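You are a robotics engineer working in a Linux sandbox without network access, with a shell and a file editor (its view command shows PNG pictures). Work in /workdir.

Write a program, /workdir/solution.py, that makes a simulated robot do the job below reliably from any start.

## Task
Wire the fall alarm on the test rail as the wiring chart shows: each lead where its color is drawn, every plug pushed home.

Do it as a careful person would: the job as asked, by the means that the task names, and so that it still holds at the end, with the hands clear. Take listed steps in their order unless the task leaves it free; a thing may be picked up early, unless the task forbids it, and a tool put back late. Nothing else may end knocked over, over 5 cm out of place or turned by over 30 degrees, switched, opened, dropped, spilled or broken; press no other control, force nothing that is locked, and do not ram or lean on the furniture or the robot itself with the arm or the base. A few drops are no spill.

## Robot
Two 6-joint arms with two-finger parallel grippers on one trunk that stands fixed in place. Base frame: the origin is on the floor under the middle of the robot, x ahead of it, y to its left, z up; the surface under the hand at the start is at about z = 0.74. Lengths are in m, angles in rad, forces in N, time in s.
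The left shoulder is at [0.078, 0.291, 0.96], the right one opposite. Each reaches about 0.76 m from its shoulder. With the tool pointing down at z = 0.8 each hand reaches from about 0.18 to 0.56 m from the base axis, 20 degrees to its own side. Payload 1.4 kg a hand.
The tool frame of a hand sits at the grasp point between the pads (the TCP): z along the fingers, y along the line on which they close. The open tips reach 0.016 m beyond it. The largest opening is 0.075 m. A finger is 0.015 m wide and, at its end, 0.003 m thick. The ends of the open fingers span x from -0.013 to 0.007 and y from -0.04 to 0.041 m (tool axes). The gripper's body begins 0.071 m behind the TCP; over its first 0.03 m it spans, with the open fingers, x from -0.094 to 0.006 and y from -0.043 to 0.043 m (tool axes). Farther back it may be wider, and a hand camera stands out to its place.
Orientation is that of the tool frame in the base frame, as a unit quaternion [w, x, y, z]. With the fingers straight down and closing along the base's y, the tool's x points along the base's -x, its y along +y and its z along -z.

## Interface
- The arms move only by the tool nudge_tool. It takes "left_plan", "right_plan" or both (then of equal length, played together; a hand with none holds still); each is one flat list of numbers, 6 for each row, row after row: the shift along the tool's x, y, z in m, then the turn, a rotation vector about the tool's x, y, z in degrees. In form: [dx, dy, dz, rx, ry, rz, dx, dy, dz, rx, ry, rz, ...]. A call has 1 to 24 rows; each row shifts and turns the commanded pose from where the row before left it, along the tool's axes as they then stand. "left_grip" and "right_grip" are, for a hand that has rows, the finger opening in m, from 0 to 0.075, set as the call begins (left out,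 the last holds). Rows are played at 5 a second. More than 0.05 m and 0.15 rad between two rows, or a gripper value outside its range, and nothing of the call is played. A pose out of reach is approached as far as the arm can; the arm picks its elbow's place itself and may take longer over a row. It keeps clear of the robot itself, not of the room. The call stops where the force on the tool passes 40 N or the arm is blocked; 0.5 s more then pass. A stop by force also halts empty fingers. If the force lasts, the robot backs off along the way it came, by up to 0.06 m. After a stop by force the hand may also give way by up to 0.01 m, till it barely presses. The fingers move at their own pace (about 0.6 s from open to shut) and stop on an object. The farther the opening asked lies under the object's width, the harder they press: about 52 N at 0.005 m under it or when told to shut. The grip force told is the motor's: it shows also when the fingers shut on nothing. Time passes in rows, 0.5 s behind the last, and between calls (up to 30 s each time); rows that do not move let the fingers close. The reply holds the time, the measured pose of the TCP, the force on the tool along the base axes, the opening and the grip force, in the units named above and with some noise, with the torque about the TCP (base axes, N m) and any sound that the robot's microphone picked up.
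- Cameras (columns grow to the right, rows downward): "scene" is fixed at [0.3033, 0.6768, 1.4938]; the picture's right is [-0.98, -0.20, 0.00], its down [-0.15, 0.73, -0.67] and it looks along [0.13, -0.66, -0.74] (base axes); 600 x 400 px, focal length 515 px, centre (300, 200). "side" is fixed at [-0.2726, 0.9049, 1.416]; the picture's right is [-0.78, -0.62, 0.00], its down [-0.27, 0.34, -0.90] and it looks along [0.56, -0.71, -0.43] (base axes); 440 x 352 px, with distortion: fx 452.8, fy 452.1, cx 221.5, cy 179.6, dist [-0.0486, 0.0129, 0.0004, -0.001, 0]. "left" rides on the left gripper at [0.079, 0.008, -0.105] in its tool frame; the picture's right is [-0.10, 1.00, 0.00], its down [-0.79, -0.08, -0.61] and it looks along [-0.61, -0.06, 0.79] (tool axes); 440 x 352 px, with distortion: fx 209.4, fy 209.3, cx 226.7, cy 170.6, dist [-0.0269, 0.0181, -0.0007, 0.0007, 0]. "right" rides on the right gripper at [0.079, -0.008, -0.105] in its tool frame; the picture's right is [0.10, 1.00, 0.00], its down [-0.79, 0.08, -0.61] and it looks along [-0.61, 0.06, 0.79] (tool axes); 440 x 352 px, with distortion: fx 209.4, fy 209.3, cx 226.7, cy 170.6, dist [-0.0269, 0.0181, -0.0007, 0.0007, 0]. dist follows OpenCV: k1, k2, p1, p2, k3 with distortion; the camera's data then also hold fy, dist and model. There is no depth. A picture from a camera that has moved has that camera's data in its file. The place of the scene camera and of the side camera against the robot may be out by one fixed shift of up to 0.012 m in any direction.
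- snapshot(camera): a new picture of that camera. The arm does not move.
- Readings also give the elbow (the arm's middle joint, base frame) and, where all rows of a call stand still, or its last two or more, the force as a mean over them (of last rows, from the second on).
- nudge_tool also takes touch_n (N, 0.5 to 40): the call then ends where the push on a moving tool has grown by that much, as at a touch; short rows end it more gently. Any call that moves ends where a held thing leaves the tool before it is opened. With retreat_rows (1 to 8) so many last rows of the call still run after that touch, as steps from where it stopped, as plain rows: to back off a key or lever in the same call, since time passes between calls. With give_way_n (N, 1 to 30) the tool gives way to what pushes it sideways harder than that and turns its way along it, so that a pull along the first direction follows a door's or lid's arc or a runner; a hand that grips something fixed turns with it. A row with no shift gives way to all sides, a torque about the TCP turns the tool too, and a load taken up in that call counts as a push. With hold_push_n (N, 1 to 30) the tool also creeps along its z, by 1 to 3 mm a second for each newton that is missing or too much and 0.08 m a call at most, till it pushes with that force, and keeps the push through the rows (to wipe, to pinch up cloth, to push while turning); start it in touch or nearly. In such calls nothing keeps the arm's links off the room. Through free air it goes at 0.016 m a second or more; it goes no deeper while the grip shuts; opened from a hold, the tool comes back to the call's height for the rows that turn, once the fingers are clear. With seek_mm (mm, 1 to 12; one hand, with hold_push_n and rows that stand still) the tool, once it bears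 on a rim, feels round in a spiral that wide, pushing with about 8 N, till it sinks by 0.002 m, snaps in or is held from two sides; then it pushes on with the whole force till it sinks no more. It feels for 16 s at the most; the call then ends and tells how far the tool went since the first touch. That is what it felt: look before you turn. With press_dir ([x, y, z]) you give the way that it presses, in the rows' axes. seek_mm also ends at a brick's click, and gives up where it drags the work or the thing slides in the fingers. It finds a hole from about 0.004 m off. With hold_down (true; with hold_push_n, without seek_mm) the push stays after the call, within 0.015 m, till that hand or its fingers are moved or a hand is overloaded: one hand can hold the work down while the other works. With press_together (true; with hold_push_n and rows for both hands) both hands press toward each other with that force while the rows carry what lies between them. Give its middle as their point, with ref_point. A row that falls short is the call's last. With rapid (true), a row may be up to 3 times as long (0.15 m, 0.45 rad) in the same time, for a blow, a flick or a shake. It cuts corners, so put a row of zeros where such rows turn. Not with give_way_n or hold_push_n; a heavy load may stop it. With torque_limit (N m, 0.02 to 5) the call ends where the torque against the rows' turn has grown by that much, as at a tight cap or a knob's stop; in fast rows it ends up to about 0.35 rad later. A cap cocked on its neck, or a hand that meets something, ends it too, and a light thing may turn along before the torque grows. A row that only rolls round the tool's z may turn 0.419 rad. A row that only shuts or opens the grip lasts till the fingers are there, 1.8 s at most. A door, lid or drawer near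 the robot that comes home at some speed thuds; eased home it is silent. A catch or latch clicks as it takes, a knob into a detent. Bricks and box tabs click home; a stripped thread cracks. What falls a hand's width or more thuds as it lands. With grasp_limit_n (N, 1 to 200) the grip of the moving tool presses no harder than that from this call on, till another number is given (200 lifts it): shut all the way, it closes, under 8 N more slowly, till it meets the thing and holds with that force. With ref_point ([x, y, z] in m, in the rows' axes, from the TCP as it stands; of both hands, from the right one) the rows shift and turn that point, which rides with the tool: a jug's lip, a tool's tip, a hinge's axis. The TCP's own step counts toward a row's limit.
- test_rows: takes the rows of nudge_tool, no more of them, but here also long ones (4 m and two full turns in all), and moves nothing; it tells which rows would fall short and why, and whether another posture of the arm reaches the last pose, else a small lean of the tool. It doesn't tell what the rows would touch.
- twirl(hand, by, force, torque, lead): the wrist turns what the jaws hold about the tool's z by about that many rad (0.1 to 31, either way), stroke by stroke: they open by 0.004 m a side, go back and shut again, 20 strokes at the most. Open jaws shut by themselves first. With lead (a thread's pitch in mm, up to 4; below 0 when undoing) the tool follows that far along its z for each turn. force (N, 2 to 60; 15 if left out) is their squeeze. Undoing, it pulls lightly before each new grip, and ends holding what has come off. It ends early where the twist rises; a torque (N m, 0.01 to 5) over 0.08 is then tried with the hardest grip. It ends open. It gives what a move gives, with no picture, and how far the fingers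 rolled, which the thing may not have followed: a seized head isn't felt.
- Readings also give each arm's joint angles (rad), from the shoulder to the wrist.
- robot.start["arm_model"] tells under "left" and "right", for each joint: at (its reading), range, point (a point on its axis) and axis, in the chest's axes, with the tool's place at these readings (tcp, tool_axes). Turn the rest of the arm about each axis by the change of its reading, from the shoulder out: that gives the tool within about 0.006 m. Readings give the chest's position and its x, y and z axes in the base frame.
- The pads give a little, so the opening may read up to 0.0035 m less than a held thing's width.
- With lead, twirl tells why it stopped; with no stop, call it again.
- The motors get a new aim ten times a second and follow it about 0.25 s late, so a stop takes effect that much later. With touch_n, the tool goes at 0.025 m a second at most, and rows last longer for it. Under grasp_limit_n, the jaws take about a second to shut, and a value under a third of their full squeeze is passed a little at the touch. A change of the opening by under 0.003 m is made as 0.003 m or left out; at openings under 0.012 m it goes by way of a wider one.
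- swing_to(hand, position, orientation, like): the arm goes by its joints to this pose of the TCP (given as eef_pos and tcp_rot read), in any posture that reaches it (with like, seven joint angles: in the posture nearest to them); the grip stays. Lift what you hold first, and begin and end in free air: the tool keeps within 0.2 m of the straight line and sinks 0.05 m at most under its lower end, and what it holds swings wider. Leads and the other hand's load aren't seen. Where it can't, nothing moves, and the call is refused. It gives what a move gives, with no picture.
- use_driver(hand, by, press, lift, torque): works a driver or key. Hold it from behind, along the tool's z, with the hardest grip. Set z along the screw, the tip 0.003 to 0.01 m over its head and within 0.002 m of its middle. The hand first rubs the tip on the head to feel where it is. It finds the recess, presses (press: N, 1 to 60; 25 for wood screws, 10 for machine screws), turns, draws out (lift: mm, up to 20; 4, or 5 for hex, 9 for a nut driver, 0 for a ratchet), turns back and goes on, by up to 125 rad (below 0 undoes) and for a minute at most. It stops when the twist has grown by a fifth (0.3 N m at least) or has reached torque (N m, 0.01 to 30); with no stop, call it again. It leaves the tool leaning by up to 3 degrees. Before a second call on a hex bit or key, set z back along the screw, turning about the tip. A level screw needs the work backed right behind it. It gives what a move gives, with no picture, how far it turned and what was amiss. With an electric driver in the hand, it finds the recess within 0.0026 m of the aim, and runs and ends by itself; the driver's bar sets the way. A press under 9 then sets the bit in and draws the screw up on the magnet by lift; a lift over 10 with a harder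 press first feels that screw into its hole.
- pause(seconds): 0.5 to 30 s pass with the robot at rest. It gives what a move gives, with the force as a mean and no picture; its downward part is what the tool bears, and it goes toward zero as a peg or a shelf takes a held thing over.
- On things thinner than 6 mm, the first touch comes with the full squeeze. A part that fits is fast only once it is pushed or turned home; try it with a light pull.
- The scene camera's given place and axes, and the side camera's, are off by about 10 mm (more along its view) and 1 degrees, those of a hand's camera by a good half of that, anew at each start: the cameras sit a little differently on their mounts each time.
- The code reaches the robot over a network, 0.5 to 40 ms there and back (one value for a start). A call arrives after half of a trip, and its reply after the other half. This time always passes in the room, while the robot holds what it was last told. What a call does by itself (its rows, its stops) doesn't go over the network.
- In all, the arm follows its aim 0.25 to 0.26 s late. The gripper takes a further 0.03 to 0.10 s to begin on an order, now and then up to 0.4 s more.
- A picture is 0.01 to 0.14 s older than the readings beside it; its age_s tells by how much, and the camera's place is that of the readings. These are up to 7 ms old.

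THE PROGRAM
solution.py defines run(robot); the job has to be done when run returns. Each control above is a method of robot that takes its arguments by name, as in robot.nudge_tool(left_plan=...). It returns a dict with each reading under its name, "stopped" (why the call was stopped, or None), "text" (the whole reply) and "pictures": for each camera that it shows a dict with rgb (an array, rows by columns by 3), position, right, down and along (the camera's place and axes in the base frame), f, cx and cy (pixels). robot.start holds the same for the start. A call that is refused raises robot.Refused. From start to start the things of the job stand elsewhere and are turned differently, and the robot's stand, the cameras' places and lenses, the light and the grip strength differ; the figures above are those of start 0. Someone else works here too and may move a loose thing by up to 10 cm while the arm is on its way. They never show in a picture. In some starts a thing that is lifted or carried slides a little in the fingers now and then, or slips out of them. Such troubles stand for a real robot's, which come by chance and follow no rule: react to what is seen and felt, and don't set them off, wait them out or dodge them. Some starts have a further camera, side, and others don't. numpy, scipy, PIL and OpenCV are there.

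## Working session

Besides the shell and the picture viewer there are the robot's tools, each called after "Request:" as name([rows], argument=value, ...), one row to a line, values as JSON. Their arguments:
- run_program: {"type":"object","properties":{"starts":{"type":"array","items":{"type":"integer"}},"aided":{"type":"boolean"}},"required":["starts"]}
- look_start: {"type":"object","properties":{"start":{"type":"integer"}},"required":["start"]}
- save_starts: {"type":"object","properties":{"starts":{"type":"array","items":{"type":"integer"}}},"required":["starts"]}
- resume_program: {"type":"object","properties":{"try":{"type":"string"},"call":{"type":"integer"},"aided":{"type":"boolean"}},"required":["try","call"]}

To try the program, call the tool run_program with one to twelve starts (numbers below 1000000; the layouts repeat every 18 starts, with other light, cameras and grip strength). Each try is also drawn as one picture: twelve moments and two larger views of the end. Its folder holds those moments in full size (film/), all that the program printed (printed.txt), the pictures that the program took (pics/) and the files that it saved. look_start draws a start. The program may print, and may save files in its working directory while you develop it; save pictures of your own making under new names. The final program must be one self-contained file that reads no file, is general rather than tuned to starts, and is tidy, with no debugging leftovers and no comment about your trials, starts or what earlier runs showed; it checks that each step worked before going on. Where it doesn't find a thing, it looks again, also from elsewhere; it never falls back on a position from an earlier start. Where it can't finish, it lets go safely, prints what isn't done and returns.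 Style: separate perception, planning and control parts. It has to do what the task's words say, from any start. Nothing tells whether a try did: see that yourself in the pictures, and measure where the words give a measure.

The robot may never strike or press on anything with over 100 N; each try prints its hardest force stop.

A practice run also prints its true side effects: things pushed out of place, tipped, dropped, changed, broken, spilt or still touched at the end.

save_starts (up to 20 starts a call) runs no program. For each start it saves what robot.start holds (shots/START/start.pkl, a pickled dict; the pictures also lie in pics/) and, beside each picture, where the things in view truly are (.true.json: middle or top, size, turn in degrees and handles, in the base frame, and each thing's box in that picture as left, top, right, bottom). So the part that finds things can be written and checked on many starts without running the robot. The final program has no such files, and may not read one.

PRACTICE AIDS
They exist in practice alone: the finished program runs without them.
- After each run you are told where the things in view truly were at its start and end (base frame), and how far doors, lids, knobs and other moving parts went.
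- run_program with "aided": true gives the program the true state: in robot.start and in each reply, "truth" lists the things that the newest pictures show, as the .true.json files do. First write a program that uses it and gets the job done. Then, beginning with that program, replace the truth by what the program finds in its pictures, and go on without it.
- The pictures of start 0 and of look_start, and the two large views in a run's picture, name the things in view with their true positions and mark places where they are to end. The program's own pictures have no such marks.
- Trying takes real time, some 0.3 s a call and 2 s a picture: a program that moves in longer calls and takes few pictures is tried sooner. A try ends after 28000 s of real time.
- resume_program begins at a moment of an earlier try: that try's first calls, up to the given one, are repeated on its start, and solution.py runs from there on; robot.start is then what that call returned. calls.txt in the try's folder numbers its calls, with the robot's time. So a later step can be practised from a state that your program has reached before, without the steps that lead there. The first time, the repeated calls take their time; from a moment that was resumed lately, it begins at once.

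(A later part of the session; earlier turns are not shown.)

```bash
cd /workdir; cat src/p3_chart.py; cat src/p1_geometry.py
```

```text
# ---- the chart -----------------------------------------------------------------------

def read_chart(view, rail):
    """The colours that the chart draws at the ten sockets, from left to right, or None.

    Below the drawn units a level line crosses one stroke for each socket, at known spacings.
    """
    cell, colours = 0.001, list(PIN_LENGTH)
    grid = front_grid(np.arange(0.5, -0.5, -cell), np.arange(0.25, -0.05, -2 * cell)) + rail[:3, 3] + [0.24, 0, 0]
    image, seen = view.sample(view.rgb, grid)
    seen &= view.sample(view.gripper_mask(3).astype(np.uint8), grid)[0] == 0
    image = cv2.GaussianBlur(image, (0, 0), sigmaX=1.0, sigmaY=1.5)
    paper = cv2.morphologyEx(image, cv2.MORPH_CLOSE, np.ones((1, 17), np.uint8))
    ink = cv2.blur(1 - image / np.maximum(paper, 1), (5, 1))
    strength = np.linalg.norm(ink, axis=2)
    inks = np.array([1 - np.minimum(np.divide(HUES.get(colour, (0, 0, 0)), 225), 1) for colour in colours])
    label = (ink @ (inks / np.linalg.norm(inks, axis=1, keepdims=True)).T).argmax(2)
    stroke = seen & (strength > 0.15) & (strength >= cv2.dilate(strength, np.ones((1, 15), np.uint8)))
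    label = cv2.dilate(np.where(stroke, label + 1, 0).astype(np.uint8), np.ones((1, 9), np.uint8))
    weights = np.r_[0, 11 ** np.arange(len(colours))].astype(np.int32)
    tally, votes = weights[label], Counter()
    for span, swivel in itertools.product(range(280, 460, 3), np.arange(-4, 5)):
        columns = np.round(CHART_SPACING * (1 + 0.03 * swivel * (1 - CHART_SPACING)) * span).astype(int)
        rows = np.round(8 - 3.5 * swivel * (CHART_SPACING - 0.5)).astype(int)
        total = sum(tally[row:row - 17, column:column - span - 1] for row, column in zip(rows, columns))
        for top, first in np.argwhere(total == 2 * weights.sum()):
            votes[tuple(colours[index - 1] for index in label[top + rows, first + columns])] += 1
    if not votes:
        return None
    order, count = votes.most_common(1)[0]
    return order if count >= 20 and count > 0.8 * sum(votes.values()) else None


# ---- what is known of the bench ------------------------------------------------------

FARTHEST_VIEW = 0.9


class Bench:
    """Which plugs and leads lie where on the table, and which plugs sit in their sockets."""

    def __init__(self, calibration):
        self.calibration = calibration
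        self.lying = []
        self.seated = {}        # socket: colour
        self.proud = {}         # socket: how far its plug stands out, where it is not known to be home
        self.leads = {colour: np.zeros(TABLE_GRID.shape[:2], np.float32) for colour in PIN_LENGTH}

    def socket(self, index):
        """Pose of a socket's mouth."""
        return self.calibration.rail() @ shift(0, SOCKET_Y[index], 0)

    def home(self, index):
        """Pose of a plug that is pushed home."""
        return self.socket(index) @ shift(-BODY_LENGTH / 2, 0, 0)

    def blockers(self):
        return [(plug_parts(), self.home(index)) for index in self.seated]

    def loose(self, colour):
        """How many plugs of this colour are not in a socket."""
        return 2 - list(self.seated.values()).count(colour)

    def hidden(self, view):
        mask = view.gripper_mask(2)
        for parts, frame in self.blockers():
            if place(inverse(view.pose), frame[:3, 3])[2] > 0.03:
                mask |= view.shadow(parts, frame, 3)
        return mask

    def note(self, view):
        """Take in the plugs and leads that a view shows on the table, and forget those that are gone."""
        view.hidden = self.hidden(view)
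        covered, seen = view.sample(view.hidden.astype(np.uint8), TABLE_GRID)
        sight = view.pose[:3, 3] - TABLE_GRID
        seen &= (covered == 0) & (sight[..., 2] > 0.6 * np.linalg.norm(sight, axis=-1))
        for colour, lead in self.leads.items():
            lead[seen] = view.sample(view.cover(colour), TABLE_GRID)[0][seen]
        for colour in filter(self.loose, PIN_LENGTH):
            known = [plug for plug in self.lying if plug.colour == colour and not is_gone(view, plug)]
            found = [plug for plug in find_lying_plugs(view, colour, self.calibration.rail())
                     if plug.range < FARTHEST_VIEW and not any(is_better_known(other, plug) for other in known)]
            kept = []
            for plug in sorted(found, key=doubt) + known:
                if all(distance(plug.pose, other.pose) > 0.015 for other in kept):
                    kept.append(plug)
            self.lying = [plug for plug in self.lying if plug.colour != colour] + kept[:self.loose(colour) + 1]

    def note_socket(self, view, socket, tolerance):
        """Take in whether a view shows a plug in this socket, and whether it stands out by more than the tolerance."""
        gap = measure_seated(view, self.seated[socket], self.home(socket))
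        log("   socket", socket, gap)  #DBG
        if gap is not None:
            self.proud.pop(socket, None)
            if gap == np.inf:
                del self.seated[socket]
            elif gap > tolerance:
                self.proud[socket] = gap

    def clutter(self, colour, points):
        """The share of these points that leads of other colours cover."""
        cells = np.round((points[:, :2] - TABLE_GRID[0, 0, :2]) / TABLE_CELL).astype(int)
        rows, columns = np.clip(cells, 0, np.array(TABLE_GRID.shape[:2]) - 1).T
        return sum(lead[rows, columns].mean() for other, lead in self.leads.items() if other != colour)

    def nearest(self, plug, reach):
        """The known plug that this one has most likely become, or None."""
        same = [other for other in self.lying if other.colour == plug.colour and distance(other.pose, plug.pose) < reach]
        return min(same, key=lambda other: distance(other.pose, plug.pose), default=None)

    def forget(self, plug):
        self.lying = [other for other in self.lying
                      if other.colour != plug.colour or distance(other.pose, plug.pose) > 0.015]


def doubt(plug):
    return plug.misfit + 0.3 * plug.range


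def is_better_known(known, seen):
    """Whether a new sight of a plug is a poorer one that tells nothing new."""
    return doubt(known) + 0.06 < doubt(seen) and distance(known.pose, seen.pose) < 0.025 * seen.range


def is_gone(view, plug):
    """Whether the view shows the place of a plug, but not the plug."""
    if viewing_range(view, plug.pose) > FARTHEST_VIEW or not view.inside(view.project(plug.pose[:3, 3]), 10):
        return False
    outline, hidden = view.shadow(plug_parts()[:1], plug.pose), view.hidden
    return hidden[outline].mean() < 0.3 and view.cover(plug.colour)[outline & ~hidden].mean() < 0.3


# ---- a plug in the fingers -----------------------------------------------------------

def between_pads(plug):
    """A plug's pose in the tool frame once the pads have squared it up."""
    along, across = plug[:3, 0] * [1, 0, 1], [0, np.sign(plug[1, 1]), 0]
    along /= np.linalg.norm(along)
    return pose(np.c_[along, across, np.cross(along, across)], plug[:3, 3] * [1, 0, 1])


def outline_support(view, colour, frame, shifts, hidden):
    """How much of a plug's outline the picture bears out, in pixels, for each of some shifts of the plug."""
    points, normals = outline_samples(view, frame)
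    pixels = view.project(place(frame, points + shifts[:, None]))

    def beside(image, offset):
        across = (pixels + offset * normals).astype(np.float32)
        return cv2.remap(image, across[..., 0], across[..., 1], cv2.INTER_LINEAR)

    light, cover = view.whiteness(), view.cover(colour)
    edge = np.clip((beside(light, 0.8) - beside(light, -0.8)) / 0.2, 0, 1)
    filled = np.where(normals[:, 1] < 0.3, beside(cover, -1.5) - 0.5, 0) - beside(cover, 1.5)
    return ((edge + filled) * (1 - beside(hidden.astype(np.float32), 0.8))).sum(1)


def measure_held(view, held):
    """The held plug in the tool frame. It has most likely stayed as it was, but may have slid or tipped."""
    frame, hidden = view.tool @ between_pads(held.pose), view.gripper_mask(0)
    along, up = np.meshgrid(np.arange(-6, 6.1, 2), np.arange(-9, 9.1, 0.4))
    shifts = np.c_[along.ravel(), 0 * up.ravel(), up.ravel()] / 1000
    slides = np.linalg.norm(shifts * [600, 0, 900], axis=1)
    found = []
    for pitch in np.arange(-24, 24.1, 1.0):
        support = outline_support(view, held.colour, frame @ spin(y=pitch), shifts, hidden)
        support -= np.minimum(slides ** 2, 6 + slides) + min(pitch ** 2, 10 + abs(pitch) / 3)
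        found.append((support.max(), frame @ spin(y=pitch) @ shift(*shifts[support.argmax()])))
    guess = Plug(held.colour, max(found, key=lambda entry: entry[0])[1])
    best = fit_edges([view], guess, [0.0015, 0.0005, 0.001, 0.02, 0.012, 0.01], reaches=(1.5, 1.2))
    return Plug(held.colour, inverse(view.tool) @ best.pose, best.misfit)


def shows_pin(view, held):
    """Whether the end of a held plug that faces the camera bears the bare pin, and not the tail."""
    frame = view.tool @ held.pose
    spot = view.shadow([pin_part(held.colour)], frame @ spin(z=180)) & view.shadow(plug_parts(), frame)
    spot = cv2.erode(spot.astype(np.uint8), disc(1)).astype(bool) & ~view.veiled(held.colour)
    log("   tail cover %.2f of %d" % (view.cover(held.colour)[spot].mean() if spot.any() else -1, spot.sum()))  #DBG
    return spot.sum() > 40 and view.cover(held.colour)[spot].mean() < 0.7


def measure_seated(view, colour, home):
    """How far a plug stands out from its home; infinite where it is not there, None where the view does not tell."""
    body, hidden = view.shadow(plug_parts()[:1], home), view.gripper_mask(0)
    if not view.inside(view.project(home[:3, 3]), 20) or hidden[body].mean() > 0.4:
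        return None
    gaps = np.arange(-0.003, PIN_LENGTH[colour], 0.0005)
    shifts = np.array([[-gap, side, 0] for gap in gaps for side in (-0.001, 0, 0.001)])
    gap = -shifts[outline_support(view, colour, home, shifts, hidden).argmax(), 0]
    body = view.shadow(plug_parts()[:1], home @ shift(-gap, 0, 0))
    log("   seated? gap %.1f fill %.2f range %.2f" % (gap * 1e3, view.cover(colour)[body & ~hidden].mean(), viewing_range(view, home)))  #DBG
    return gap if view.cover(colour)[body & ~hidden].mean() > 0.3 else np.inf


def tip_of(plug):
    return plug.pose @ shift(BODY_LENGTH / 2 + PIN_LENGTH[plug.colour], 0, 0)
"""Wire the fall alarm on the test rail as its wiring chart shows.

The marks printed on the rail's units serve as a gauge: each picture of a hand camera that shows
some of them tells where that hand really is. Every plug is found on the table, picked up, measured
in the fingers, lined up with its socket, pushed home and checked.

Parts: known shapes, geometry, perception, planning, control, the job.
"""
import itertools
from collections import Counter
from dataclasses import dataclass

import cv2
import numpy as np
S = np.r_[[1e3] * 3, [57.3] * 3]  #DBG
def log(*a): pass  #DBG

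# ======================================================================================
# Known shapes (m)
# ======================================================================================

HANDS = ("left", "right")
TABLE_Z = 0.74

# Rail frame: origin in the middle of the row of sockets, x into the units, y to the left, z up.
SOCKET_HEIGHT = 0.0395
SOCKET_Y = np.array([365, 270, 156, 110, 64, -64, -110, -156, -280, -405]) / 1000
# Units: middle y, width, top.
UNITS = np.array([[365, 70, 52], [270, 70, 52], [110, 156, 82], [-110, 156, 82],
                  [-280, 80, 52], [-405, 90, 52]]) / 1000
# Dark marks on the units' fronts: y, z, half width, half height. The sockets come first.
MARKS = np.vstack([
    [[y, 0, 0.0035, 0.0035] for y in SOCKET_Y],
    np.array([
        [366.0, 41.3, 10.2, 3.8], [365.1, 30.1, 20.7, 3.8], [365.8, 16.3, 11.2, 4.1],
        [269.3, 41.3, 17.6, 3.8], [270.3, 30.0, 20.7, 3.8], [270.8, 16.3, 11.2, 4.1],
        [156.5, 67.6, 21.0, 6.6], [86.3, 68.2, 41.1, 6.6], [109.6, 43.6, 48.0, 9.2],
        [157.1, 16.1, 11.2, 4.1], [108.8, 16.2, 18.4, 4.1], [65.4, 15.5, 14.8, 4.1],
        [-85.8, 68.1, 44.2, 6.9], [-154.8, 68.4, 20.7, 6.9], [-110.7, 44.0, 33.5, 10.0],
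        [-63.6, 15.9, 12.0, 4.1], [-111.2, 16.1, 16.6, 4.1], [-156.7, 16.3, 19.2, 4.1],
        [-279.9, 41.3, 17.1, 4.1], [-279.7, 30.0, 17.1, 4.1], [-278.4, 15.9, 19.7, 4.1],
        [-404.2, 41.4, 26.1, 4.1], [-404.2, 30.1, 16.1, 4.1], [-404.3, 16.2, 13.0, 4.1],
    ]) / 1000])
PRINT_DEPTH = 0.0005            # the print lies this far behind the sockets' mouths
# Where the chart draws the sockets, as shares of the way from the first to the last.
CHART_SPACING = np.array([0, 0.128, 0.277, 0.337, 0.398, 0.560, 0.620, 0.680, 0.842, 1])

# Plug frame: origin in the middle of the body, x along the pin.
BODY_LENGTH, BODY_WIDTH, BODY_EDGE = 0.032, 0.015, 0.003
TAIL_LENGTH, TAIL_RADII = 0.010, (0.005, 0.0023)
PIN_RADIUS = 0.0032
PIN_LENGTH = {"blue": 0.030, "green": 0.030, "yellow": 0.030, "red": 0.030, "black": 0.010}
HUES = {"blue": (45, 100, 190), "green": (45, 135, 60), "yellow": (230, 195, 40), "red": (200, 40, 38)}

# Sections of a finger in the tool frame: z, near x, far x, thickness.
FINGER = np.array([[16, 6.0, -6, 2.7], [-8, 6.4, -24, 6.9], [-43, 6.7, -51, 21], [-56, 6.8, -90, 25.5]]) / 1000
FINGER_TIP = np.array([0, 0, 0.016])
WIDE_OPEN = 0.075


class Failure(Exception):
    """A step did not work; the text says why."""


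class Tangled(Failure):
    """Something lies between the fingers and the plug, most likely a lead."""


# ======================================================================================
# Geometry
# ======================================================================================

def turn(vector):
    """Rotation matrix of a rotation vector."""
    return cv2.Rodrigues(np.asarray(vector, float))[0]


def turn_vector(rotation):
    """Rotation vector of a rotation matrix."""
    axis = (rotation - rotation.T)[[2, 0, 1], [1, 2, 0]] / 2
    sine, cosine = np.linalg.norm(axis), (np.trace(rotation) - 1) / 2
    if sine > 1e-6:
        return axis * np.arctan2(sine, cosine) / sine
    return axis if cosine > 0 else cv2.Rodrigues(rotation)[0].ravel()


def pose(rotation=None, position=(0, 0, 0)):
    matrix = np.eye(4)
    if rotation is not None:
        matrix[:3, :3] = rotation
    matrix[:3, 3] = position
    return matrix


def shift(*position):
    return pose(None, position)


def spin(x=0.0, y=0.0, z=0.0):
    """Pose turned about z, then the new y, then the new x (degrees)."""
    x, y, z = np.radians([x, y, z])
    return pose(turn([0, 0, z]) @ turn([0, y, 0]) @ turn([x, 0, 0]))


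def step(six):
    """Pose of a shift and a rotation vector."""
    return pose(turn(six[3:]), six[:3])


def inverse(matrix):
    return pose(matrix[:3, :3].T, -matrix[:3, :3].T @ matrix[:3, 3])


def difference(start, end):
    """The step, in the axes of start, that leads from start to end."""
    change = inverse(start) @ end
    return np.r_[change[:3, 3], turn_vector(change[:3, :3])]


def place(matrix, points):
    return np.asarray(points) @ matrix[:3, :3].T + matrix[:3, 3]


def distance(first, second):
    return np.linalg.norm(first[:3, 3] - second[:3, 3])


def heading(matrix):
    """Direction of the x axis on the table, in degrees."""
    return np.degrees(np.arctan2(matrix[1, 0], matrix[0, 0]))


def upright(matrix):
    """The same place and x axis, with the y axis level."""
    return shift(*matrix[:3, 3]) @ spin(z=heading(matrix), y=-np.degrees(np.arcsin(matrix[2, 0])))


def wrap(degrees):
    return (degrees + 180) % 360 - 180


def squared_up(columns):
    left, _, right = np.linalg.svd(np.array(columns, float).T)
    return left @ right


def quaternion_turn(quaternion):
    w, vector = quaternion[0], np.array(quaternion[1:], float)
    sine = np.linalg.norm(vector)
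    return turn(vector * 2 * np.arctan2(sine, w) / max(sine, 1e-12))


def jacobian(function, x, value, size=1e-5):
    return np.array([(function(x + size * unit) - value) / size for unit in np.eye(len(x))]).T


def fit(residuals, start, mean, covariance, rounds=6, outlier=2.0):
    """Robust least squares under a Gaussian prior; gives the estimate and its covariance."""
    x, prior = np.array(start, float), np.linalg.inv(covariance)
    for _ in range(rounds):
        value = residuals(x)
        slope = jacobian(residuals, x, value)
        weighted = slope.T / (1 + (value / outlier) ** 2)
        covariance = np.linalg.inv(weighted @ slope + prior)
        change = covariance @ (weighted @ value + prior @ (x - mean))
        x -= change
        if np.abs(change).max() < 2e-5:
            break
    return x, covariance


class Chain:
    """Kinematics of one arm, as its motors tell them."""

    JOINTS = [0, 1, 3, 4, 5, 6]
    LINK_MASSES = np.array([1.2, 1.0, 0.45, 0.4, 0.75])

    def __init__(self, start, hand):
        model = start["arm_model"][hand]
        chest = pose(squared_up(start["chest axes"]), start["chest position"])
        self.zero = np.array(model["at"])[self.JOINTS]
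        self.low, self.high = np.array(model["range"])[self.JOINTS].T
        self.points = place(chest, np.array(model["point"])[self.JOINTS])
        axes = np.array(model["axis"])[self.JOINTS] @ chest[:3, :3].T
        self.axes = axes / np.linalg.norm(axes, axis=1, keepdims=True)
        self.tool = chest @ pose(squared_up(model["tool_axes"]), model["tcp"])

    def walk(self, joints):
        """Tool pose, and a point and the direction of each joint's axis."""
        rotation, origin = np.eye(3), np.zeros(3)
        points, axes = np.empty((6, 3)), np.empty((6, 3))
        for i, angle in enumerate(joints - self.zero):
            points[i], axes[i] = rotation @ self.points[i] + origin, rotation @ self.axes[i]
            rotation = rotation @ turn(self.axes[i] * angle)
            origin = points[i] - rotation @ self.points[i]
        return pose(rotation, origin) @ self.tool, points, axes

    def forward(self, joints):
        return self.walk(joints)[0]

    def slopes(self, joints):
        """Tool pose and its Jacobian in base axes."""
        tool, points, axes = self.walk(joints)
        return tool, np.vstack([np.cross(axes, tool[:3, 3] - points).T, axes.T])

    def solve(self, goal, joints, margin=0.0):
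        """Joint angles for a tool pose, sought from the given ones, and whether they reach it."""
        scale = np.array([1, 1, 1, 0.2, 0.2, 0.2])
        for _ in range(25):
            tool, slope = self.slopes(joints)
            error = scale * np.r_[goal[:3, 3] - tool[:3, 3], turn_vector(goal[:3, :3] @ tool[:3, :3].T)]
            if np.linalg.norm(error) < 2e-5:
                break
            slope *= scale[:, None]
            change = np.linalg.solve(slope.T @ slope + 2e-5 * np.eye(6), slope.T @ error)
            change *= min(1.0, 0.5 / np.abs(change).max())
            before, joints = joints, np.clip(joints + change, self.low + margin, self.high - margin)
            if np.abs(joints - before).max() < 1e-4:
                break
        return joints, np.linalg.norm(error) < 5e-4

    def weight_torques(self, joints):
        tool, points, axes = self.walk(joints)
        middles = np.array([(points[1] + points[2]) / 2, (points[2] + points[3]) / 2, points[4], points[5],
                            place(tool, [-0.035, 0, -0.11])])
        levers = np.array([self.LINK_MASSES[max(i - 1, 0):] @ (middles[max(i - 1, 0):] - points[i])
                           for i in range(6)])
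        return 9.81 * (axes[:, 1] * levers[:, 0] - axes[:, 0] * levers[:, 1])


def ring(x, radius, count=8):
    angles = np.arange(count) * 2 * np.pi / count
    return np.c_[np.full(count, x), radius * np.cos(angles), radius * np.sin(angles)]


def corners(low, high):
    return np.array(list(itertools.product(*zip(low, high))), float)


def plug_parts():
    """The coloured parts of a plug, each as the corners of a convex solid: body and tail."""
    half = np.array([BODY_LENGTH, BODY_WIDTH, BODY_WIDTH]) / 2
    outward = corners([0, 0, 0], [1, 1, 1])[1:]
    reaches = half - BODY_EDGE + BODY_EDGE * outward / np.linalg.norm(outward, axis=1, keepdims=True)
    body = np.vstack([corners(-reach, reach) for reach in reaches])
    tail = np.vstack([ring(-half[0], TAIL_RADII[0]), ring(-half[0] - TAIL_LENGTH, TAIL_RADII[1])])
    return [body, tail]


def pin_part(colour):
    return np.vstack([ring(BODY_LENGTH / 2 + x, PIN_RADIUS) for x in (0, PIN_LENGTH[colour])])


def finger_parts(opening, sides=(1, -1)):
    """The fingers as convex solids in the tool frame."""
    parts = []
    for side in sides:
        inner = opening / 2
        sections = [np.array([[near, side * inner, z], [far, side * inner, z],
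                              [near, side * (inner + thick), z], [far, side * (inner + min(thick, 0.004)), z]])
                    for z, near, far, thick in FINGER]
        parts += [np.vstack(pair) for pair in zip(sections, sections[1:])]
    return parts


def palm_parts(opening):
    """What lies behind the fingers: their feet, the slide and the motor."""
    reach = opening / 2 + 0.03
    return [corners([-0.094, -reach, -0.072], [0.010, reach, -0.052]),
            corners([-0.098, -0.046, -0.092], [0.012, 0.046, -0.056]),
            corners([-0.098, -0.035, -0.20], [-0.008, 0.035, -0.09])]
```

```bash
cd /workdir; cat src/p2_perception.py
```

```text
# ======================================================================================
# Perception
# ======================================================================================

class View:
    """One picture of a hand camera. Its pose is the best estimate of where that camera truly was."""

    def __init__(self, hand, picture, joints, opening):
        self.hand, self.joints, self.opening = hand, joints, opening
        self.rgb = np.asarray(picture["rgb"], np.float32)
        self.grey = np.ascontiguousarray(self.rgb[..., 1])
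        self.read_pose = pose(squared_up([picture[k] for k in ("right", "down", "along")]), picture["position"])
        self.focal = np.array([picture["f"], picture.get("fy", picture["f"])], float)
        self.centre = np.array([picture["cx"], picture["cy"]], float) - 0.5
        self.bend = np.array(picture.get("dist", np.zeros(5)), float)
        self.size = np.array(self.grey.shape[::-1])
        self.pose = self.read_pose
        self.tool = None
        self.hidden = None      # mask of what the hand and the seated plugs hide
        self.marks = {}
        self.covers = {}

    def project(self, points, camera=None):
        """Pixels of points; those beside or behind the camera land far outside the picture."""
        camera = self.pose if camera is None else camera
        local = (np.asarray(points) - camera[:3, 3]) @ camera[:3, :3]
        x, y = np.moveaxis(local[..., :2] / np.maximum(local[..., 2:], 1e-3), -1, 0)
        square = np.minimum(x * x + y * y, 2.5)
        k1, k2, p1, p2, k3 = self.bend
        gain = 1 + square * (k1 + square * (k2 + square * k3))
        skew = 2 * np.clip(x * y, -2, 2)
        bent = np.stack([x * gain + p1 * skew + p2 * (square + 2 * np.minimum(x * x, 2.5)),
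                         y * gain + p2 * skew + p1 * (square + 2 * np.minimum(y * y, 2.5))], -1)
        return bent * self.focal + self.centre

    def inside(self, pixels, border=1):
        return ((pixels >= border) & (pixels <= self.size - 1 - border)).all(-1)

    def sample(self, image, points, camera=None):
        """The image's values at a 2-d grid of points, and which of these are in the picture."""
        pixels = self.project(points, camera).astype(np.float32)
        return cv2.remap(image, pixels[..., 0], pixels[..., 1], cv2.INTER_LINEAR), self.inside(pixels)

    def shadow(self, parts, frame, grow=0):
        """Mask of the pixels that convex solids, given in a frame, cover."""
        mask = np.zeros(self.grey.shape, np.uint8)
        for part in parts:
            outline = cv2.convexHull(np.round(self.project(place(frame, part)) * 8).astype(np.int32))
            cv2.fillConvexPoly(mask, outline, 1, shift=3)
        return (cv2.dilate(mask, disc(grow)) if grow else mask) > 0

    def gripper_mask(self, grow=2):
        return (self.shadow(finger_parts(self.opening), self.tool, grow)
                | self.shadow(palm_parts(self.opening), self.tool, 5))

    def coverage(self, parts, frame, pixels, blur, camera=None):
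        """How much of each pixel convex solids cover, with soft edges."""
        outside = np.min([outline_distance(self.project(place(frame, part), camera), pixels)
                          for part in parts], axis=0)
        return 0.5 - 0.5 * np.tanh(outside / blur)

    def balanced(self):
        """The picture with the table's grey as 1 in all three colours."""
        if "balanced" not in self.covers:
            pixels = self.rgb[::3, ::3].reshape(-1, 3)
            light = pixels.mean(1)
            plain = pixels[(np.ptp(pixels, axis=1) < 0.3 * light) & (light > 0.6 * np.percentile(light, 90))]
            top = self.rgb[:self.size[1] // 2:3, ::3].reshape(-1, 3)
            tint = np.median(top / np.maximum(top.mean(1, keepdims=True), 1), axis=0)
            self.covers["balanced"] = self.rgb / (tint * np.median(plain.mean(1))).astype(np.float32)
        return self.covers["balanced"]

    def whiteness(self):
        """The least of the three colours: low on all plugs and leads, high on the table and the units."""
        if "whiteness" not in self.covers:
            self.covers["whiteness"] = self.balanced().min(2)
        return self.covers["whiteness"]

    def cover(self, colour):
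        """How much of each pixel a lead of this colour covers (0 to 1)."""
        if colour not in self.covers:
            self.covers[colour] = dark_cover(self.balanced()) if colour == "black" \
                else colour_cover(self.balanced(), HUES[colour])
        return self.covers[colour]

    def veiled(self, colour):
        """Mask of where a plug of this colour might be hidden, by other leads too."""
        if ("others", colour) not in self.covers:
            others = np.max([self.cover(other) for other in PIN_LENGTH if other != colour], axis=0)
            self.covers["others", colour] = (others > 0.5) & (self.cover(colour) < 0.5)
        return self.hidden | self.covers["others", colour]


def disc(radius):
    return cv2.getStructuringElement(cv2.MORPH_ELLIPSE, (2 * radius + 1,) * 2)


def outline_distance(points, pixels):
    """Signed distance of pixels from the convex outline of points; below zero inside."""
    outline = points[cv2.convexHull(points.astype(np.float32), returnPoints=False)[:, 0]]
    edges = np.roll(outline, -1, 0) - outline
    normals = edges[:, ::-1] * [1, -1] / np.maximum(np.hypot(*edges.T), 1e-9)[:, None]
    return (pixels @ normals.T - (outline * normals).sum(1)).max(1)


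def colour_cover(image, hue):
    hue = np.array(hue, np.float32) - np.mean(hue, dtype=np.float32)
    hue /= np.linalg.norm(hue)
    light = image.mean(2)
    chroma = image - light[..., None]
    strength = chroma @ hue
    match = strength / np.maximum(np.linalg.norm(chroma, axis=2), 1e-3)
    core = (match > 0.93) & (strength > 0.09) & (strength > 0.36 * light)
    full = cv2.dilate(strength * core, disc(2))
    cover = np.clip(strength / np.maximum(full, 1e-3), 0, 1) * (full > 0) * (match > 0.6)
    solid = cv2.morphologyEx((core | (cover > 0.5)).astype(np.uint8), cv2.MORPH_CLOSE, disc(1))
    return np.maximum(cover, cv2.erode(solid, disc(1))).astype(np.float32)


def dark_cover(image):
    light = image.max(2)
    core = (light < 0.45) & (np.ptp(image, axis=2) < 0.09)
    darkest = cv2.erode(np.where(core, light, 9).astype(np.float32), disc(2))
    ground = np.maximum(cv2.dilate(light, disc(3)), 0.6)
    cover = np.clip((ground - light) / np.maximum(ground - darkest, 0.1), 0, 1) * (darkest < 9)
    cover *= np.ptp(image, axis=2) < 0.14
    solid = cv2.morphologyEx((core | (cover > 0.5)).astype(np.uint8), cv2.MORPH_CLOSE, disc(1))
    return np.maximum(cover, cv2.erode(solid, disc(1))).astype(np.float32)


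def pixels_of(mask):
    return np.argwhere(mask)[:, ::-1].astype(float)


# ---- the rail ------------------------------------------------------------------------

def front_grid(ys, zs):
    y, z = np.meshgrid(ys, zs)
    return np.stack([np.zeros_like(y), y, z], -1)


def rail_pattern(ys, zs):
    """What the units' fronts look like: above zero on the marks, below zero between them."""
    _, y, z = np.moveaxis(front_grid(ys, zs), -1, 0)
    pattern, front = np.zeros(y.shape, np.float32), np.zeros(y.shape, bool)
    for middle, width, top in UNITS:
        front |= (abs(y - middle) < width / 2 - 0.005) & (z < top - 0.004)
    for index, (mark_y, mark_z, half_width, half_height) in enumerate(MARKS):
        weight = 3 if index < len(SOCKET_Y) else 1 if half_height < 0.006 else 0.5
        pattern[(abs(y - mark_y) < half_width) & (abs(z - mark_z) < half_height)] = weight
    return cv2.GaussianBlur((pattern - pattern[front].mean()) * front, (0, 0), 0.7)


def search_rail(view, camera, reach, depths, rolls, yaws):
    """The camera pose in the rail frame, near a guess, from which the fronts look most as they should."""
    cell = 0.002
    ys, zs = np.arange(0.41, -0.46, -cell), np.arange(0.085, -0.02, -cell)
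    pattern = rail_pattern(ys, zs)
    across, up = (np.array(reach) / cell).astype(int)
    grid = front_grid(ys[0] + cell * (across - np.arange(len(ys) + 2 * across)),
                      zs[0] + cell * (up - np.arange(len(zs) + 2 * up)))
    grey = cv2.GaussianBlur(view.grey, (0, 0), 0.6)
    pivot = shift(*place(camera, [0, 0, 0.13]))
    found = []
    for depth, roll, yaw in itertools.product(depths, rolls, yaws):
        guess = shift(depth, 0, 0) @ pivot @ spin(x=roll, z=yaw) @ inverse(pivot) @ camera
        image, seen = view.sample(grey, grid, guess)
        ground = cv2.morphologyEx(image, cv2.MORPH_CLOSE, np.ones((7, 7), np.uint8))
        dark = np.clip(1 - image / np.maximum(ground, 1), 0, 0.45) * (seen & (ground > 70))
        _, score, _, (column, row) = cv2.minMaxLoc(cv2.matchTemplate(dark, pattern, cv2.TM_CCORR))
        found.append((score, shift(0, (column - across) * cell, (row - up) * cell) @ guess))
    return max(found, key=lambda entry: entry[0])[1]


def measure_mark(view, camera, index, hidden):
    """Pixel of the middle of a mark near where it is expected, or None where it is not in plain sight."""
    y, z, half_width, half_height = MARKS[index]
    cell, socket = 0.0005, index < len(SOCKET_Y)
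    margin = (0.004, 0.004) if socket else (0.0035, 0.0018 if half_height < 0.006 else 0.0025)
    ys, zs = (np.arange(-n, n + 1) * cell for n in np.round(np.add((half_width, half_height), margin) / cell))
    middle = np.array([y, z])
    for _ in range(5):
        grid = front_grid(middle[0] + ys, middle[1] + zs)
        image, seen = view.sample(view.grey, grid, camera)
        rim = np.r_[image[0], image[-1], image[:, 0], image[:, -1]]
        ground = max(np.percentile(rim, 70), 1)
        dark = np.clip(0.9 - image / ground, 0, None)
        if not seen.all() or dark.sum() < 5:
            return None
        middle = middle + np.array([dark.sum(0) @ ys, dark.sum(1) @ zs]) / dark.sum()
    ink = dark.sum() * cell ** 2 / (4 * half_width * half_height)
    plain = np.percentile(rim, 2) > 0.75 * ground and not view.sample(hidden, grid, camera)[0].any()
    if plain and (0.2 if socket else 0.08) < ink < 0.7 and np.abs(middle - (y, z)).max() < 0.005:
        return view.project([0, *middle], camera)
    return None


def measure_marks(view, camera, hidden):
    hidden = hidden.astype(np.uint8)
    points = np.c_[np.zeros(len(MARKS)), MARKS[:, :2]]
    sight = points - camera[:3, 3]
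    ranges = np.linalg.norm(sight, axis=1)
    clear = view.inside(view.project(points, camera), 3) & (sight[:, 0] > 0.4 * ranges) & (ranges < 0.6)
    pixels = {index: measure_mark(view, camera, index, hidden) for index in np.flatnonzero(clear)}
    return {index: pixel for index, pixel in pixels.items() if pixel is not None}


def mark_errors(view, camera, marks):
    """How far the measured marks lie from where that camera would see them, in standard deviations."""
    indices = np.array(list(marks))
    socket = indices < len(SOCKET_Y)
    points = np.c_[np.where(socket, 0, PRINT_DEPTH), MARKS[indices, :2]]
    spread = np.where(socket[:, None], [0.12, 0.12], [0.6, 0.18])
    return ((view.project(points, camera) - np.array(list(marks.values()))) / spread).ravel()


class Calibration:
    """Where the rail stands and how the true hands differ from their readings.

    The state holds the rail's place and heading and, for each arm, the joints' offsets, their sag under
    the arm's weight, the camera's turn on its mount, the shift of the arm's foot, and a small rest that
    fades as the arm moves.
    """

    OFFSETS, SAG, MOUNT, FOOT, REST = slice(4, 10), slice(10, 16), slice(16, 19), slice(19, 22), slice(22, 28)
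    ARM_MEAN = np.r_[np.radians([0, -0.5, 0.4, 0, 0, 0, 0, 0.07, -0.06, 0.55, 0.6, 0.6, 0, -0.3, 0]), np.zeros(9)]
    REST_SPREAD = np.r_[[0.0007] * 3, np.radians([0.25] * 3)]
    ARM_SPREAD = np.r_[np.radians([0.5, 0.35, 0.5, 2.6, 1.6, 2.3, 0.01, 0.02, 0.02, 0.1, 0.15, 0.15, 0.3, 0.4, 0.3]),
                       0.003, 0.0025, 0.0025, REST_SPREAD]
    WRIST_LEVER = 0.244     # the readings put the fingertips nearly right, however far the wrist's pitch is off

    def __init__(self, start, chains):
        self.chains = chains
        self.state = np.r_[0.5, 0, TABLE_Z + SOCKET_HEIGHT, 0, self.ARM_MEAN, self.ARM_MEAN]
        root = np.diag(np.r_[0.1, 0.1, 0.0005, 0.07, self.ARM_SPREAD, self.ARM_SPREAD])
        self.read_mount, self.mount, self.last_joints = {}, {}, {}
        for hand in HANDS:
            share = self.share(hand)
            root[share[self.FOOT][0]] += self.WRIST_LEVER * root[share[self.OFFSETS][3]]
            view = View(hand, start["pictures"][hand], chains[hand].zero, WIDE_OPEN)
            tool = pose(quaternion_turn(start[f"{hand}_tcp_rot"]), start[f"{hand}_eef_pos"])
            self.mount[hand] = self.read_mount[hand] = inverse(tool) @ view.read_pose
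            self.last_joints[hand] = chains[hand].zero
        self.covariance = root @ root.T

    def share(self, hand):
        """Indices of the state that bear on this hand: the rail's, then the arm's."""
        count = len(self.ARM_SPREAD)
        return np.r_[0:4, 4 + count * HANDS.index(hand) + np.arange(count)]

    def rail(self, values=None):
        values = self.state if values is None else values
        return pose(turn([0, 0, values[3]]), values[:3])

    def joint_errors(self, hand, joints, values):
        return values[self.OFFSETS] + values[self.SAG] * self.chains[hand].weight_torques(joints)

    def true_joints(self, hand, joints):
        return joints + self.joint_errors(hand, joints, self.state[self.share(hand)])

    def tool(self, hand, joints, values=None):
        """True pose of the tool at these joint readings."""
        values = self.state[self.share(hand)] if values is None else values
        reached = self.chains[hand].forward(joints + self.joint_errors(hand, joints, values))
        return shift(*values[self.FOOT]) @ reached @ step(values[self.REST])

    def camera_in_tool(self, hand, values=None):
        values = self.state[self.share(hand)] if values is None else values
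        return shift(*FINGER_TIP) @ pose(turn(values[self.MOUNT])) @ shift(*-FINGER_TIP) @ self.mount[hand]

    def joints_for(self, hand, tool, near, margin=0.0):
        """Joint readings at which the tool truly has this pose, and whether the arm reaches it."""
        values, chain = self.state[self.share(hand)], self.chains[hand]
        goal = shift(*-values[self.FOOT]) @ tool @ inverse(step(values[self.REST]))
        joints, reached = chain.solve(goal, near + self.joint_errors(hand, near, values))
        joints = joints - self.joint_errors(hand, joints - values[self.OFFSETS], values)
        inside = np.clip(joints, chain.low + margin, chain.high - margin)
        return inside, reached and np.array_equal(inside, joints)

    def find_mount(self, views):
        """Set where the camera sits on its hand from the outline of the open fingers in some pictures."""
        view, hand = views[0], views[0].hand
        grey = np.sort([v.grey for v in views], axis=0)[-2]
        darkest, lightest = cv2.erode(grey, disc(3)), cv2.dilate(grey, disc(3))
        level = 1.7 * np.median(grey[-40:, view.size[0] // 3:-view.size[0] // 3])
        cover = np.where(lightest - darkest > 45, (lightest - grey) / np.maximum(lightest - darkest, 1), grey < level)
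        view.tool = np.eye(4)
        view.pose = self.read_mount[hand]
        parts, x = finger_parts(view.opening), np.zeros(3)
        tips = view.shadow([corners([-0.012, -0.06, -0.022], [0.012, 0.06, 0.028])], view.tool, 8)
        for blur, stride in ((6, 5), (2.5, 3), (0.9, 1)):
            pixels = pixels_of(tips)[::stride]
            seen = cv2.GaussianBlur(cover.astype(np.float32), (0, 0), max(0.8 * blur - 0.7, 0.01))[tips][::stride]
            x, _ = fit(lambda x: (view.coverage(parts, view.tool, pixels, blur, shift(*x) @ view.pose) - seen) / 0.2,
                       x, np.zeros(3), np.eye(3) * 0.006 ** 2)
        self.mount[hand] = shift(*x) @ self.read_mount[hand]

    def fade(self, hand, joints):
        kept = 0.8 * np.exp(-np.linalg.norm(joints - self.last_joints[hand]) / 0.4)
        rest = self.share(hand)[self.REST]
        self.state[rest] *= kept
        self.covariance[rest] *= kept
        self.covariance[:, rest] *= kept
        self.covariance[rest, rest] += (1 - kept ** 2) * self.REST_SPREAD ** 2
        self.last_joints[hand] = joints

    def settle(self, view):
        """Give the view the pose that follows from its joint readings."""
        view.tool = self.tool(view.hand, view.joints)
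        view.pose = view.tool @ self.camera_in_tool(view.hand)

    def locate(self, view, blockers=(), search=None):
        """Give the view its true pose and learn from the marks in it. Blockers: (parts, frame) of what hides marks."""
        hand, joints, share = view.hand, view.joints, self.share(view.hand)
        self.fade(hand, joints)
        mean, covariance = self.state[share], self.covariance[np.ix_(share, share)]

        def camera(values):
            return inverse(self.rail(values)) @ self.tool(hand, joints, values) @ self.camera_in_tool(hand, values)

        self.settle(view)
        hidden = view.gripper_mask(1)
        for parts, frame in blockers:
            hidden |= view.shadow(parts, frame, 1)
        guess, values, view.marks = camera(mean), mean, {}
        if search:
            guess = search_rail(view, guess, **search)
            values, _ = fit(lambda v: difference(guess, camera(v)) / 0.002, mean, mean, covariance, outlier=99)
        for _ in range(3):
            marks = measure_marks(view, guess, hidden)
            if len(marks) < 3:
                return False
            values, narrowed = fit(lambda v: mark_errors(view, camera(v), marks), values, mean, covariance, 4)
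            before, guess = guess, camera(values)
            if np.abs(mark_errors(view, guess, marks) - mark_errors(view, before, marks)).max() < 4:
                break
        if np.percentile(np.abs(mark_errors(view, guess, marks)), 75) > 2.5 or (search and len(marks) < 8):
            return False
        gain = self.covariance[:, share] @ np.linalg.inv(covariance)
        self.state = self.state + gain @ (values - mean)
        self.covariance = self.covariance - gain @ (covariance - narrowed) @ gain.T
        view.marks = marks
        self.settle(view)
        return True


# ---- the plugs -----------------------------------------------------------------------

@dataclass(eq=False)
class Plug:
    colour: str
    pose: np.ndarray
    misfit: float = 0.0     # share of the outline's area that the picture contradicts
    range: float = 0.0      # distance from the camera that saw it; a grazing view counts as a far one


def viewing_range(view, frame):
    sight = view.pose[:3, 3] - frame[:3, 3]
    return sight @ sight / max(sight[2], 0.01)


def plug_coverage(view, colour, frame, pixels, blur):
    """How much of each pixel a plug's colour covers; a pin that points at the camera hides some of it."""
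    drawn = view.coverage(plug_parts(), frame, pixels, blur)
    sight = place(inverse(frame), view.pose[:3, 3])
    if sight[0] > 0.4 * np.linalg.norm(sight):
        return drawn * (1 - view.coverage([pin_part(colour)], frame, pixels, blur))
    return drawn


def moved(frame, free, amounts):
    """A frame after a step in some of its six freedoms."""
    six = np.zeros(6)
    six[free] = amounts
    return frame @ step(six)


def fit_plug(views, plug, spread, blurs=(2.0, 0.9)):
    """Move a plug's shape onto its colour in the pictures; spread tells how far each of its six freedoms may go."""
    colour, free = plug.colour, np.flatnonzero(spread)
    masks, x = [view.veiled(colour) for view in views], np.zeros(len(free))
    for blur in blurs:
        areas = [view.shadow(plug_parts(), moved(plug.pose, free, x), int(2 * blur) + 1) for view in views]
        if all((area & ~mask).sum() < max(20, 0.4 * area.sum()) for area, mask in zip(areas, masks)):
            return Plug(colour, plug.pose, 9.0)
        pixels = [pixels_of(area & ~mask) for area, mask in zip(areas, masks)]
        seen = [cv2.GaussianBlur(view.cover(colour), (0, 0), max(0.8 * blur - 0.7, 0.01))[area & ~mask]
                for view, area, mask in zip(views, areas, masks)]

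        def drawn(x):
            return [plug_coverage(view, colour, moved(plug.pose, free, x), own, blur) for view, own in zip(views, pixels)]

        x, _ = fit(lambda x: (np.concatenate(drawn(x)) - np.concatenate(seen)) / 0.3,
                   x, np.zeros(len(free)), np.diag(np.asarray(spread)[free] ** 2), 5)
    misfit = max(((model - image) ** 2).sum() / max(model.sum(), 30) for model, image in zip(drawn(x), seen))
    frame = moved(plug.pose, free, x)
    return Plug(colour, frame, misfit, viewing_range(views[-1], frame))


LYING_Z = TABLE_Z + BODY_WIDTH / 2
TABLE_CELL = 0.002
TABLE_GRID = np.stack(np.meshgrid(np.arange(0.17, 0.58, TABLE_CELL), np.arange(-0.6, 0.6, TABLE_CELL), [LYING_Z],
                                  indexing="ij"), -1)[:, :, 0]


def find_lying_plugs(view, colour, rail):
    """The plugs of this colour that the view shows on the table in front of the rail."""
    cover, seen = view.sample(view.cover(colour) * ~view.hidden, TABLE_GRID)
    solid = (cover > 0.5) & seen & (place(inverse(rail), TABLE_GRID)[..., 0] < -0.002)
    depth = cv2.distanceTransform(solid.astype(np.uint8), cv2.DIST_L2, 5) * TABLE_CELL
    depth = cv2.GaussianBlur(depth, (0, 0), 1.5)
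    plugs = []
    for _ in range(5):
        cell = np.unravel_index(depth.argmax(), depth.shape)
        if depth[cell] < 0.004:
            break
        plug = fit_lying_plug(view, colour, TABLE_GRID[cell])
        depth[np.linalg.norm(TABLE_GRID - TABLE_GRID[cell], axis=-1) < 0.012] = 0
        if plug.misfit < 0.2 and stands_out(view, plug) and all(distance(p.pose, plug.pose) > 0.012 for p in plugs):
            plugs.append(plug)
            covered = view.shadow(plug_parts(), plug.pose, 1).astype(np.uint8)
            depth[view.sample(covered, TABLE_GRID)[0] > 0] = 0
    return plugs


def stands_out(view, plug):
    """Whether a plug shows whole and has light table around it, unlike a chance patch of something large and dark."""
    inner, outer = (view.shadow(plug_parts(), plug.pose, grow) for grow in (2, 7))
    around = outer & ~inner & ~view.hidden
    return (view.inside(view.project(place(plug.pose, plug_parts()[0])), 2).all() and around.sum() > 20
            and np.percentile(view.balanced()[around].max(1), 25) > 0.5)


def fit_lying_plug(view, colour, position):
    """The best plug near a place on the table, whichever way it points."""
    flat = [0.01, 0.01, 0, 0, 0, 0.5]
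    guesses = [shift(*position) @ spin(z=angle) for angle in range(0, 180, 20)]
    near = view.shadow([corners([-0.02, -0.02, -0.008], [0.02, 0.02, 0.008])], guesses[0]) & ~view.veiled(colour)
    pixels, seen = pixels_of(near), view.cover(colour)[near]
    if len(pixels) < 20:
        return Plug(colour, guesses[0], 9.0)
    guesses.sort(key=lambda g: ((view.coverage(plug_parts()[:1], g, pixels, 1.5) - seen) ** 2).sum())
    best = min((fit_plug([view], Plug(colour, guess), flat) for guess in guesses[:2]), key=lambda p: p.misfit)
    other = fit_plug([view], Plug(colour, best.pose @ spin(z=180)), flat, blurs=(0.9,))
    return max((best, other), key=lambda plug: tail_evidence(view, plug) - 5 * plug.misfit)


def tail_evidence(view, plug):
    """How much more of the lead's colour shows behind a plug than before it (-1 to 1)."""
    along = BODY_LENGTH / 2 + np.arange(0.004, 0.0161, 0.002)
    veiled, shares = view.veiled(plug.colour).astype(np.uint8), []
    for side in (-1, 1):
        points = place(plug.pose, np.c_[side * along, 0 * along, 0 * along])[None]
        cover, seen = view.sample(view.cover(plug.colour), points)
        shares.append(np.where(seen & (view.sample(veiled, points)[0] == 0), cover, 0.5).mean())
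    return shares[0] - shares[1]


def outline_samples(view, frame):
    """Points along the outline of a plug's body (plug frame) and the outward direction of each in the picture."""
    body = plug_parts()[0]
    pixels = view.project(place(frame, body))
    hull = cv2.convexHull(pixels.astype(np.float32), returnPoints=False)[:, 0]
    starts, edges = body[hull], np.roll(body[hull], -1, 0) - body[hull]
    runs = np.roll(pixels[hull], -1, 0) - pixels[hull]
    lengths = np.maximum(np.hypot(*runs.T), 1e-9)
    ends = np.cumsum(lengths)
    along = np.arange(0, ends[-1], 1.0)
    index = np.searchsorted(ends, along, "right")
    share = 1 - (ends[index] - along) / lengths[index]
    return starts[index] + edges[index] * share[:, None], (runs[:, ::-1] * [1, -1] / lengths[:, None])[index]


def find_edges(view, frame, hidden, reach):
    """Along a plug's outline: its points, their outward directions, the nearest edges, and how many points show."""
    points, normals = outline_samples(view, frame)
    offsets = np.arange(-reach - 1, reach + 1.01, 0.125)
    lines = (view.project(place(frame, points))[:, None] + normals[:, None] * offsets[:, None]).astype(np.float32)
    profiles = cv2.remap(view.whiteness(), lines[..., 0], lines[..., 1], cv2.INTER_CUBIC)
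    covered = cv2.remap(hidden.astype(np.uint8), lines[..., 0], lines[..., 1], cv2.INTER_NEAREST) > 0
    covered |= ~view.inside(lines)
    rises = (profiles[:, 16:] - profiles[:, :-16]) * ~(covered[:, 16:] | covered[:, :-16])
    best = (rises * np.exp(-0.3 * (offsets[8:-8] / reach) ** 2)).argmax(1)
    rows, middle = np.arange(len(points)), len(offsets) // 2
    shown = ~covered[:, middle - 8:middle + 9].any(1)
    found = shown & (rises[rows, best] > 0.1) & (best > 0) & (best < rises.shape[1] - 1)
    return points[found], normals[found], lines[rows, best + 8][found], shown.sum()


def fit_edges(views, plug, spread, reaches=(5, 2.5, 1.5)):
    """Move a near plug's outline onto the edges in the pictures; unlike colours, these show in shade and gloss."""
    free = np.flatnonzero(spread)
    masks, x = [view.gripper_mask(0) for view in views], np.zeros(len(free))
    for reach in reaches:
        outlines = [find_edges(view, moved(plug.pose, free, x), hidden, reach) for view, hidden in zip(views, masks)]
        if len(outlines[-1][0]) < 8:
            return Plug(plug.colour, plug.pose, 9.0)

        def errors(x):
            frame = moved(plug.pose, free, x)
            return np.concatenate([((view.project(place(frame, points)) - edges) * normals).sum(1)
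                                   for view, (points, normals, edges, _) in zip(views, outlines)])

        x, _ = fit(lambda x: errors(x) / 0.5, x, np.zeros(len(free)), np.diag(np.asarray(spread)[free] ** 2),
                   outlier=0.5 * reach)
    misfit = 1 - (np.abs(errors(x)) < 0.8).sum() / sum(outline[3] for outline in outlines)
    frame = moved(plug.pose, free, x)
    return Plug(plug.colour, frame, misfit, viewing_range(views[-1], frame))


def fit_resting(views, plug):
    """A plug's pose from a view from above and one from its end. It lies flat, unless a lead clearly holds it up."""
    blurs = (4, 2, 0.9)
    free = fit_plug(views, plug, [0.004, 0.003, 0.005, 0.15, 0.2, 0.1], blurs)
    frame = fit_edges(views, free, [0.003, 0.003, 0.004, 0.1, 0.15, 0.1], reaches=(2.5, 1.5, 1.2)).pose
    height = frame[2, 3] - LYING_Z
    log("   free", difference(plug.pose, frame) * S, "misfit %.2f" % free.misfit)  #DBG
    if height < 0.003:
        return fit_plug(views, plug, [0.004, 0.003, 0.0005, 0, 0, 0.1], blurs)
    steepest = height / (BODY_LENGTH / 2)
    pitch = np.clip(-np.arcsin(frame[2, 0]), -steepest, steepest)
    return Plug(plug.colour, frame @ spin(y=np.degrees(pitch + np.arcsin(frame[2, 0]))), free.misfit)
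```

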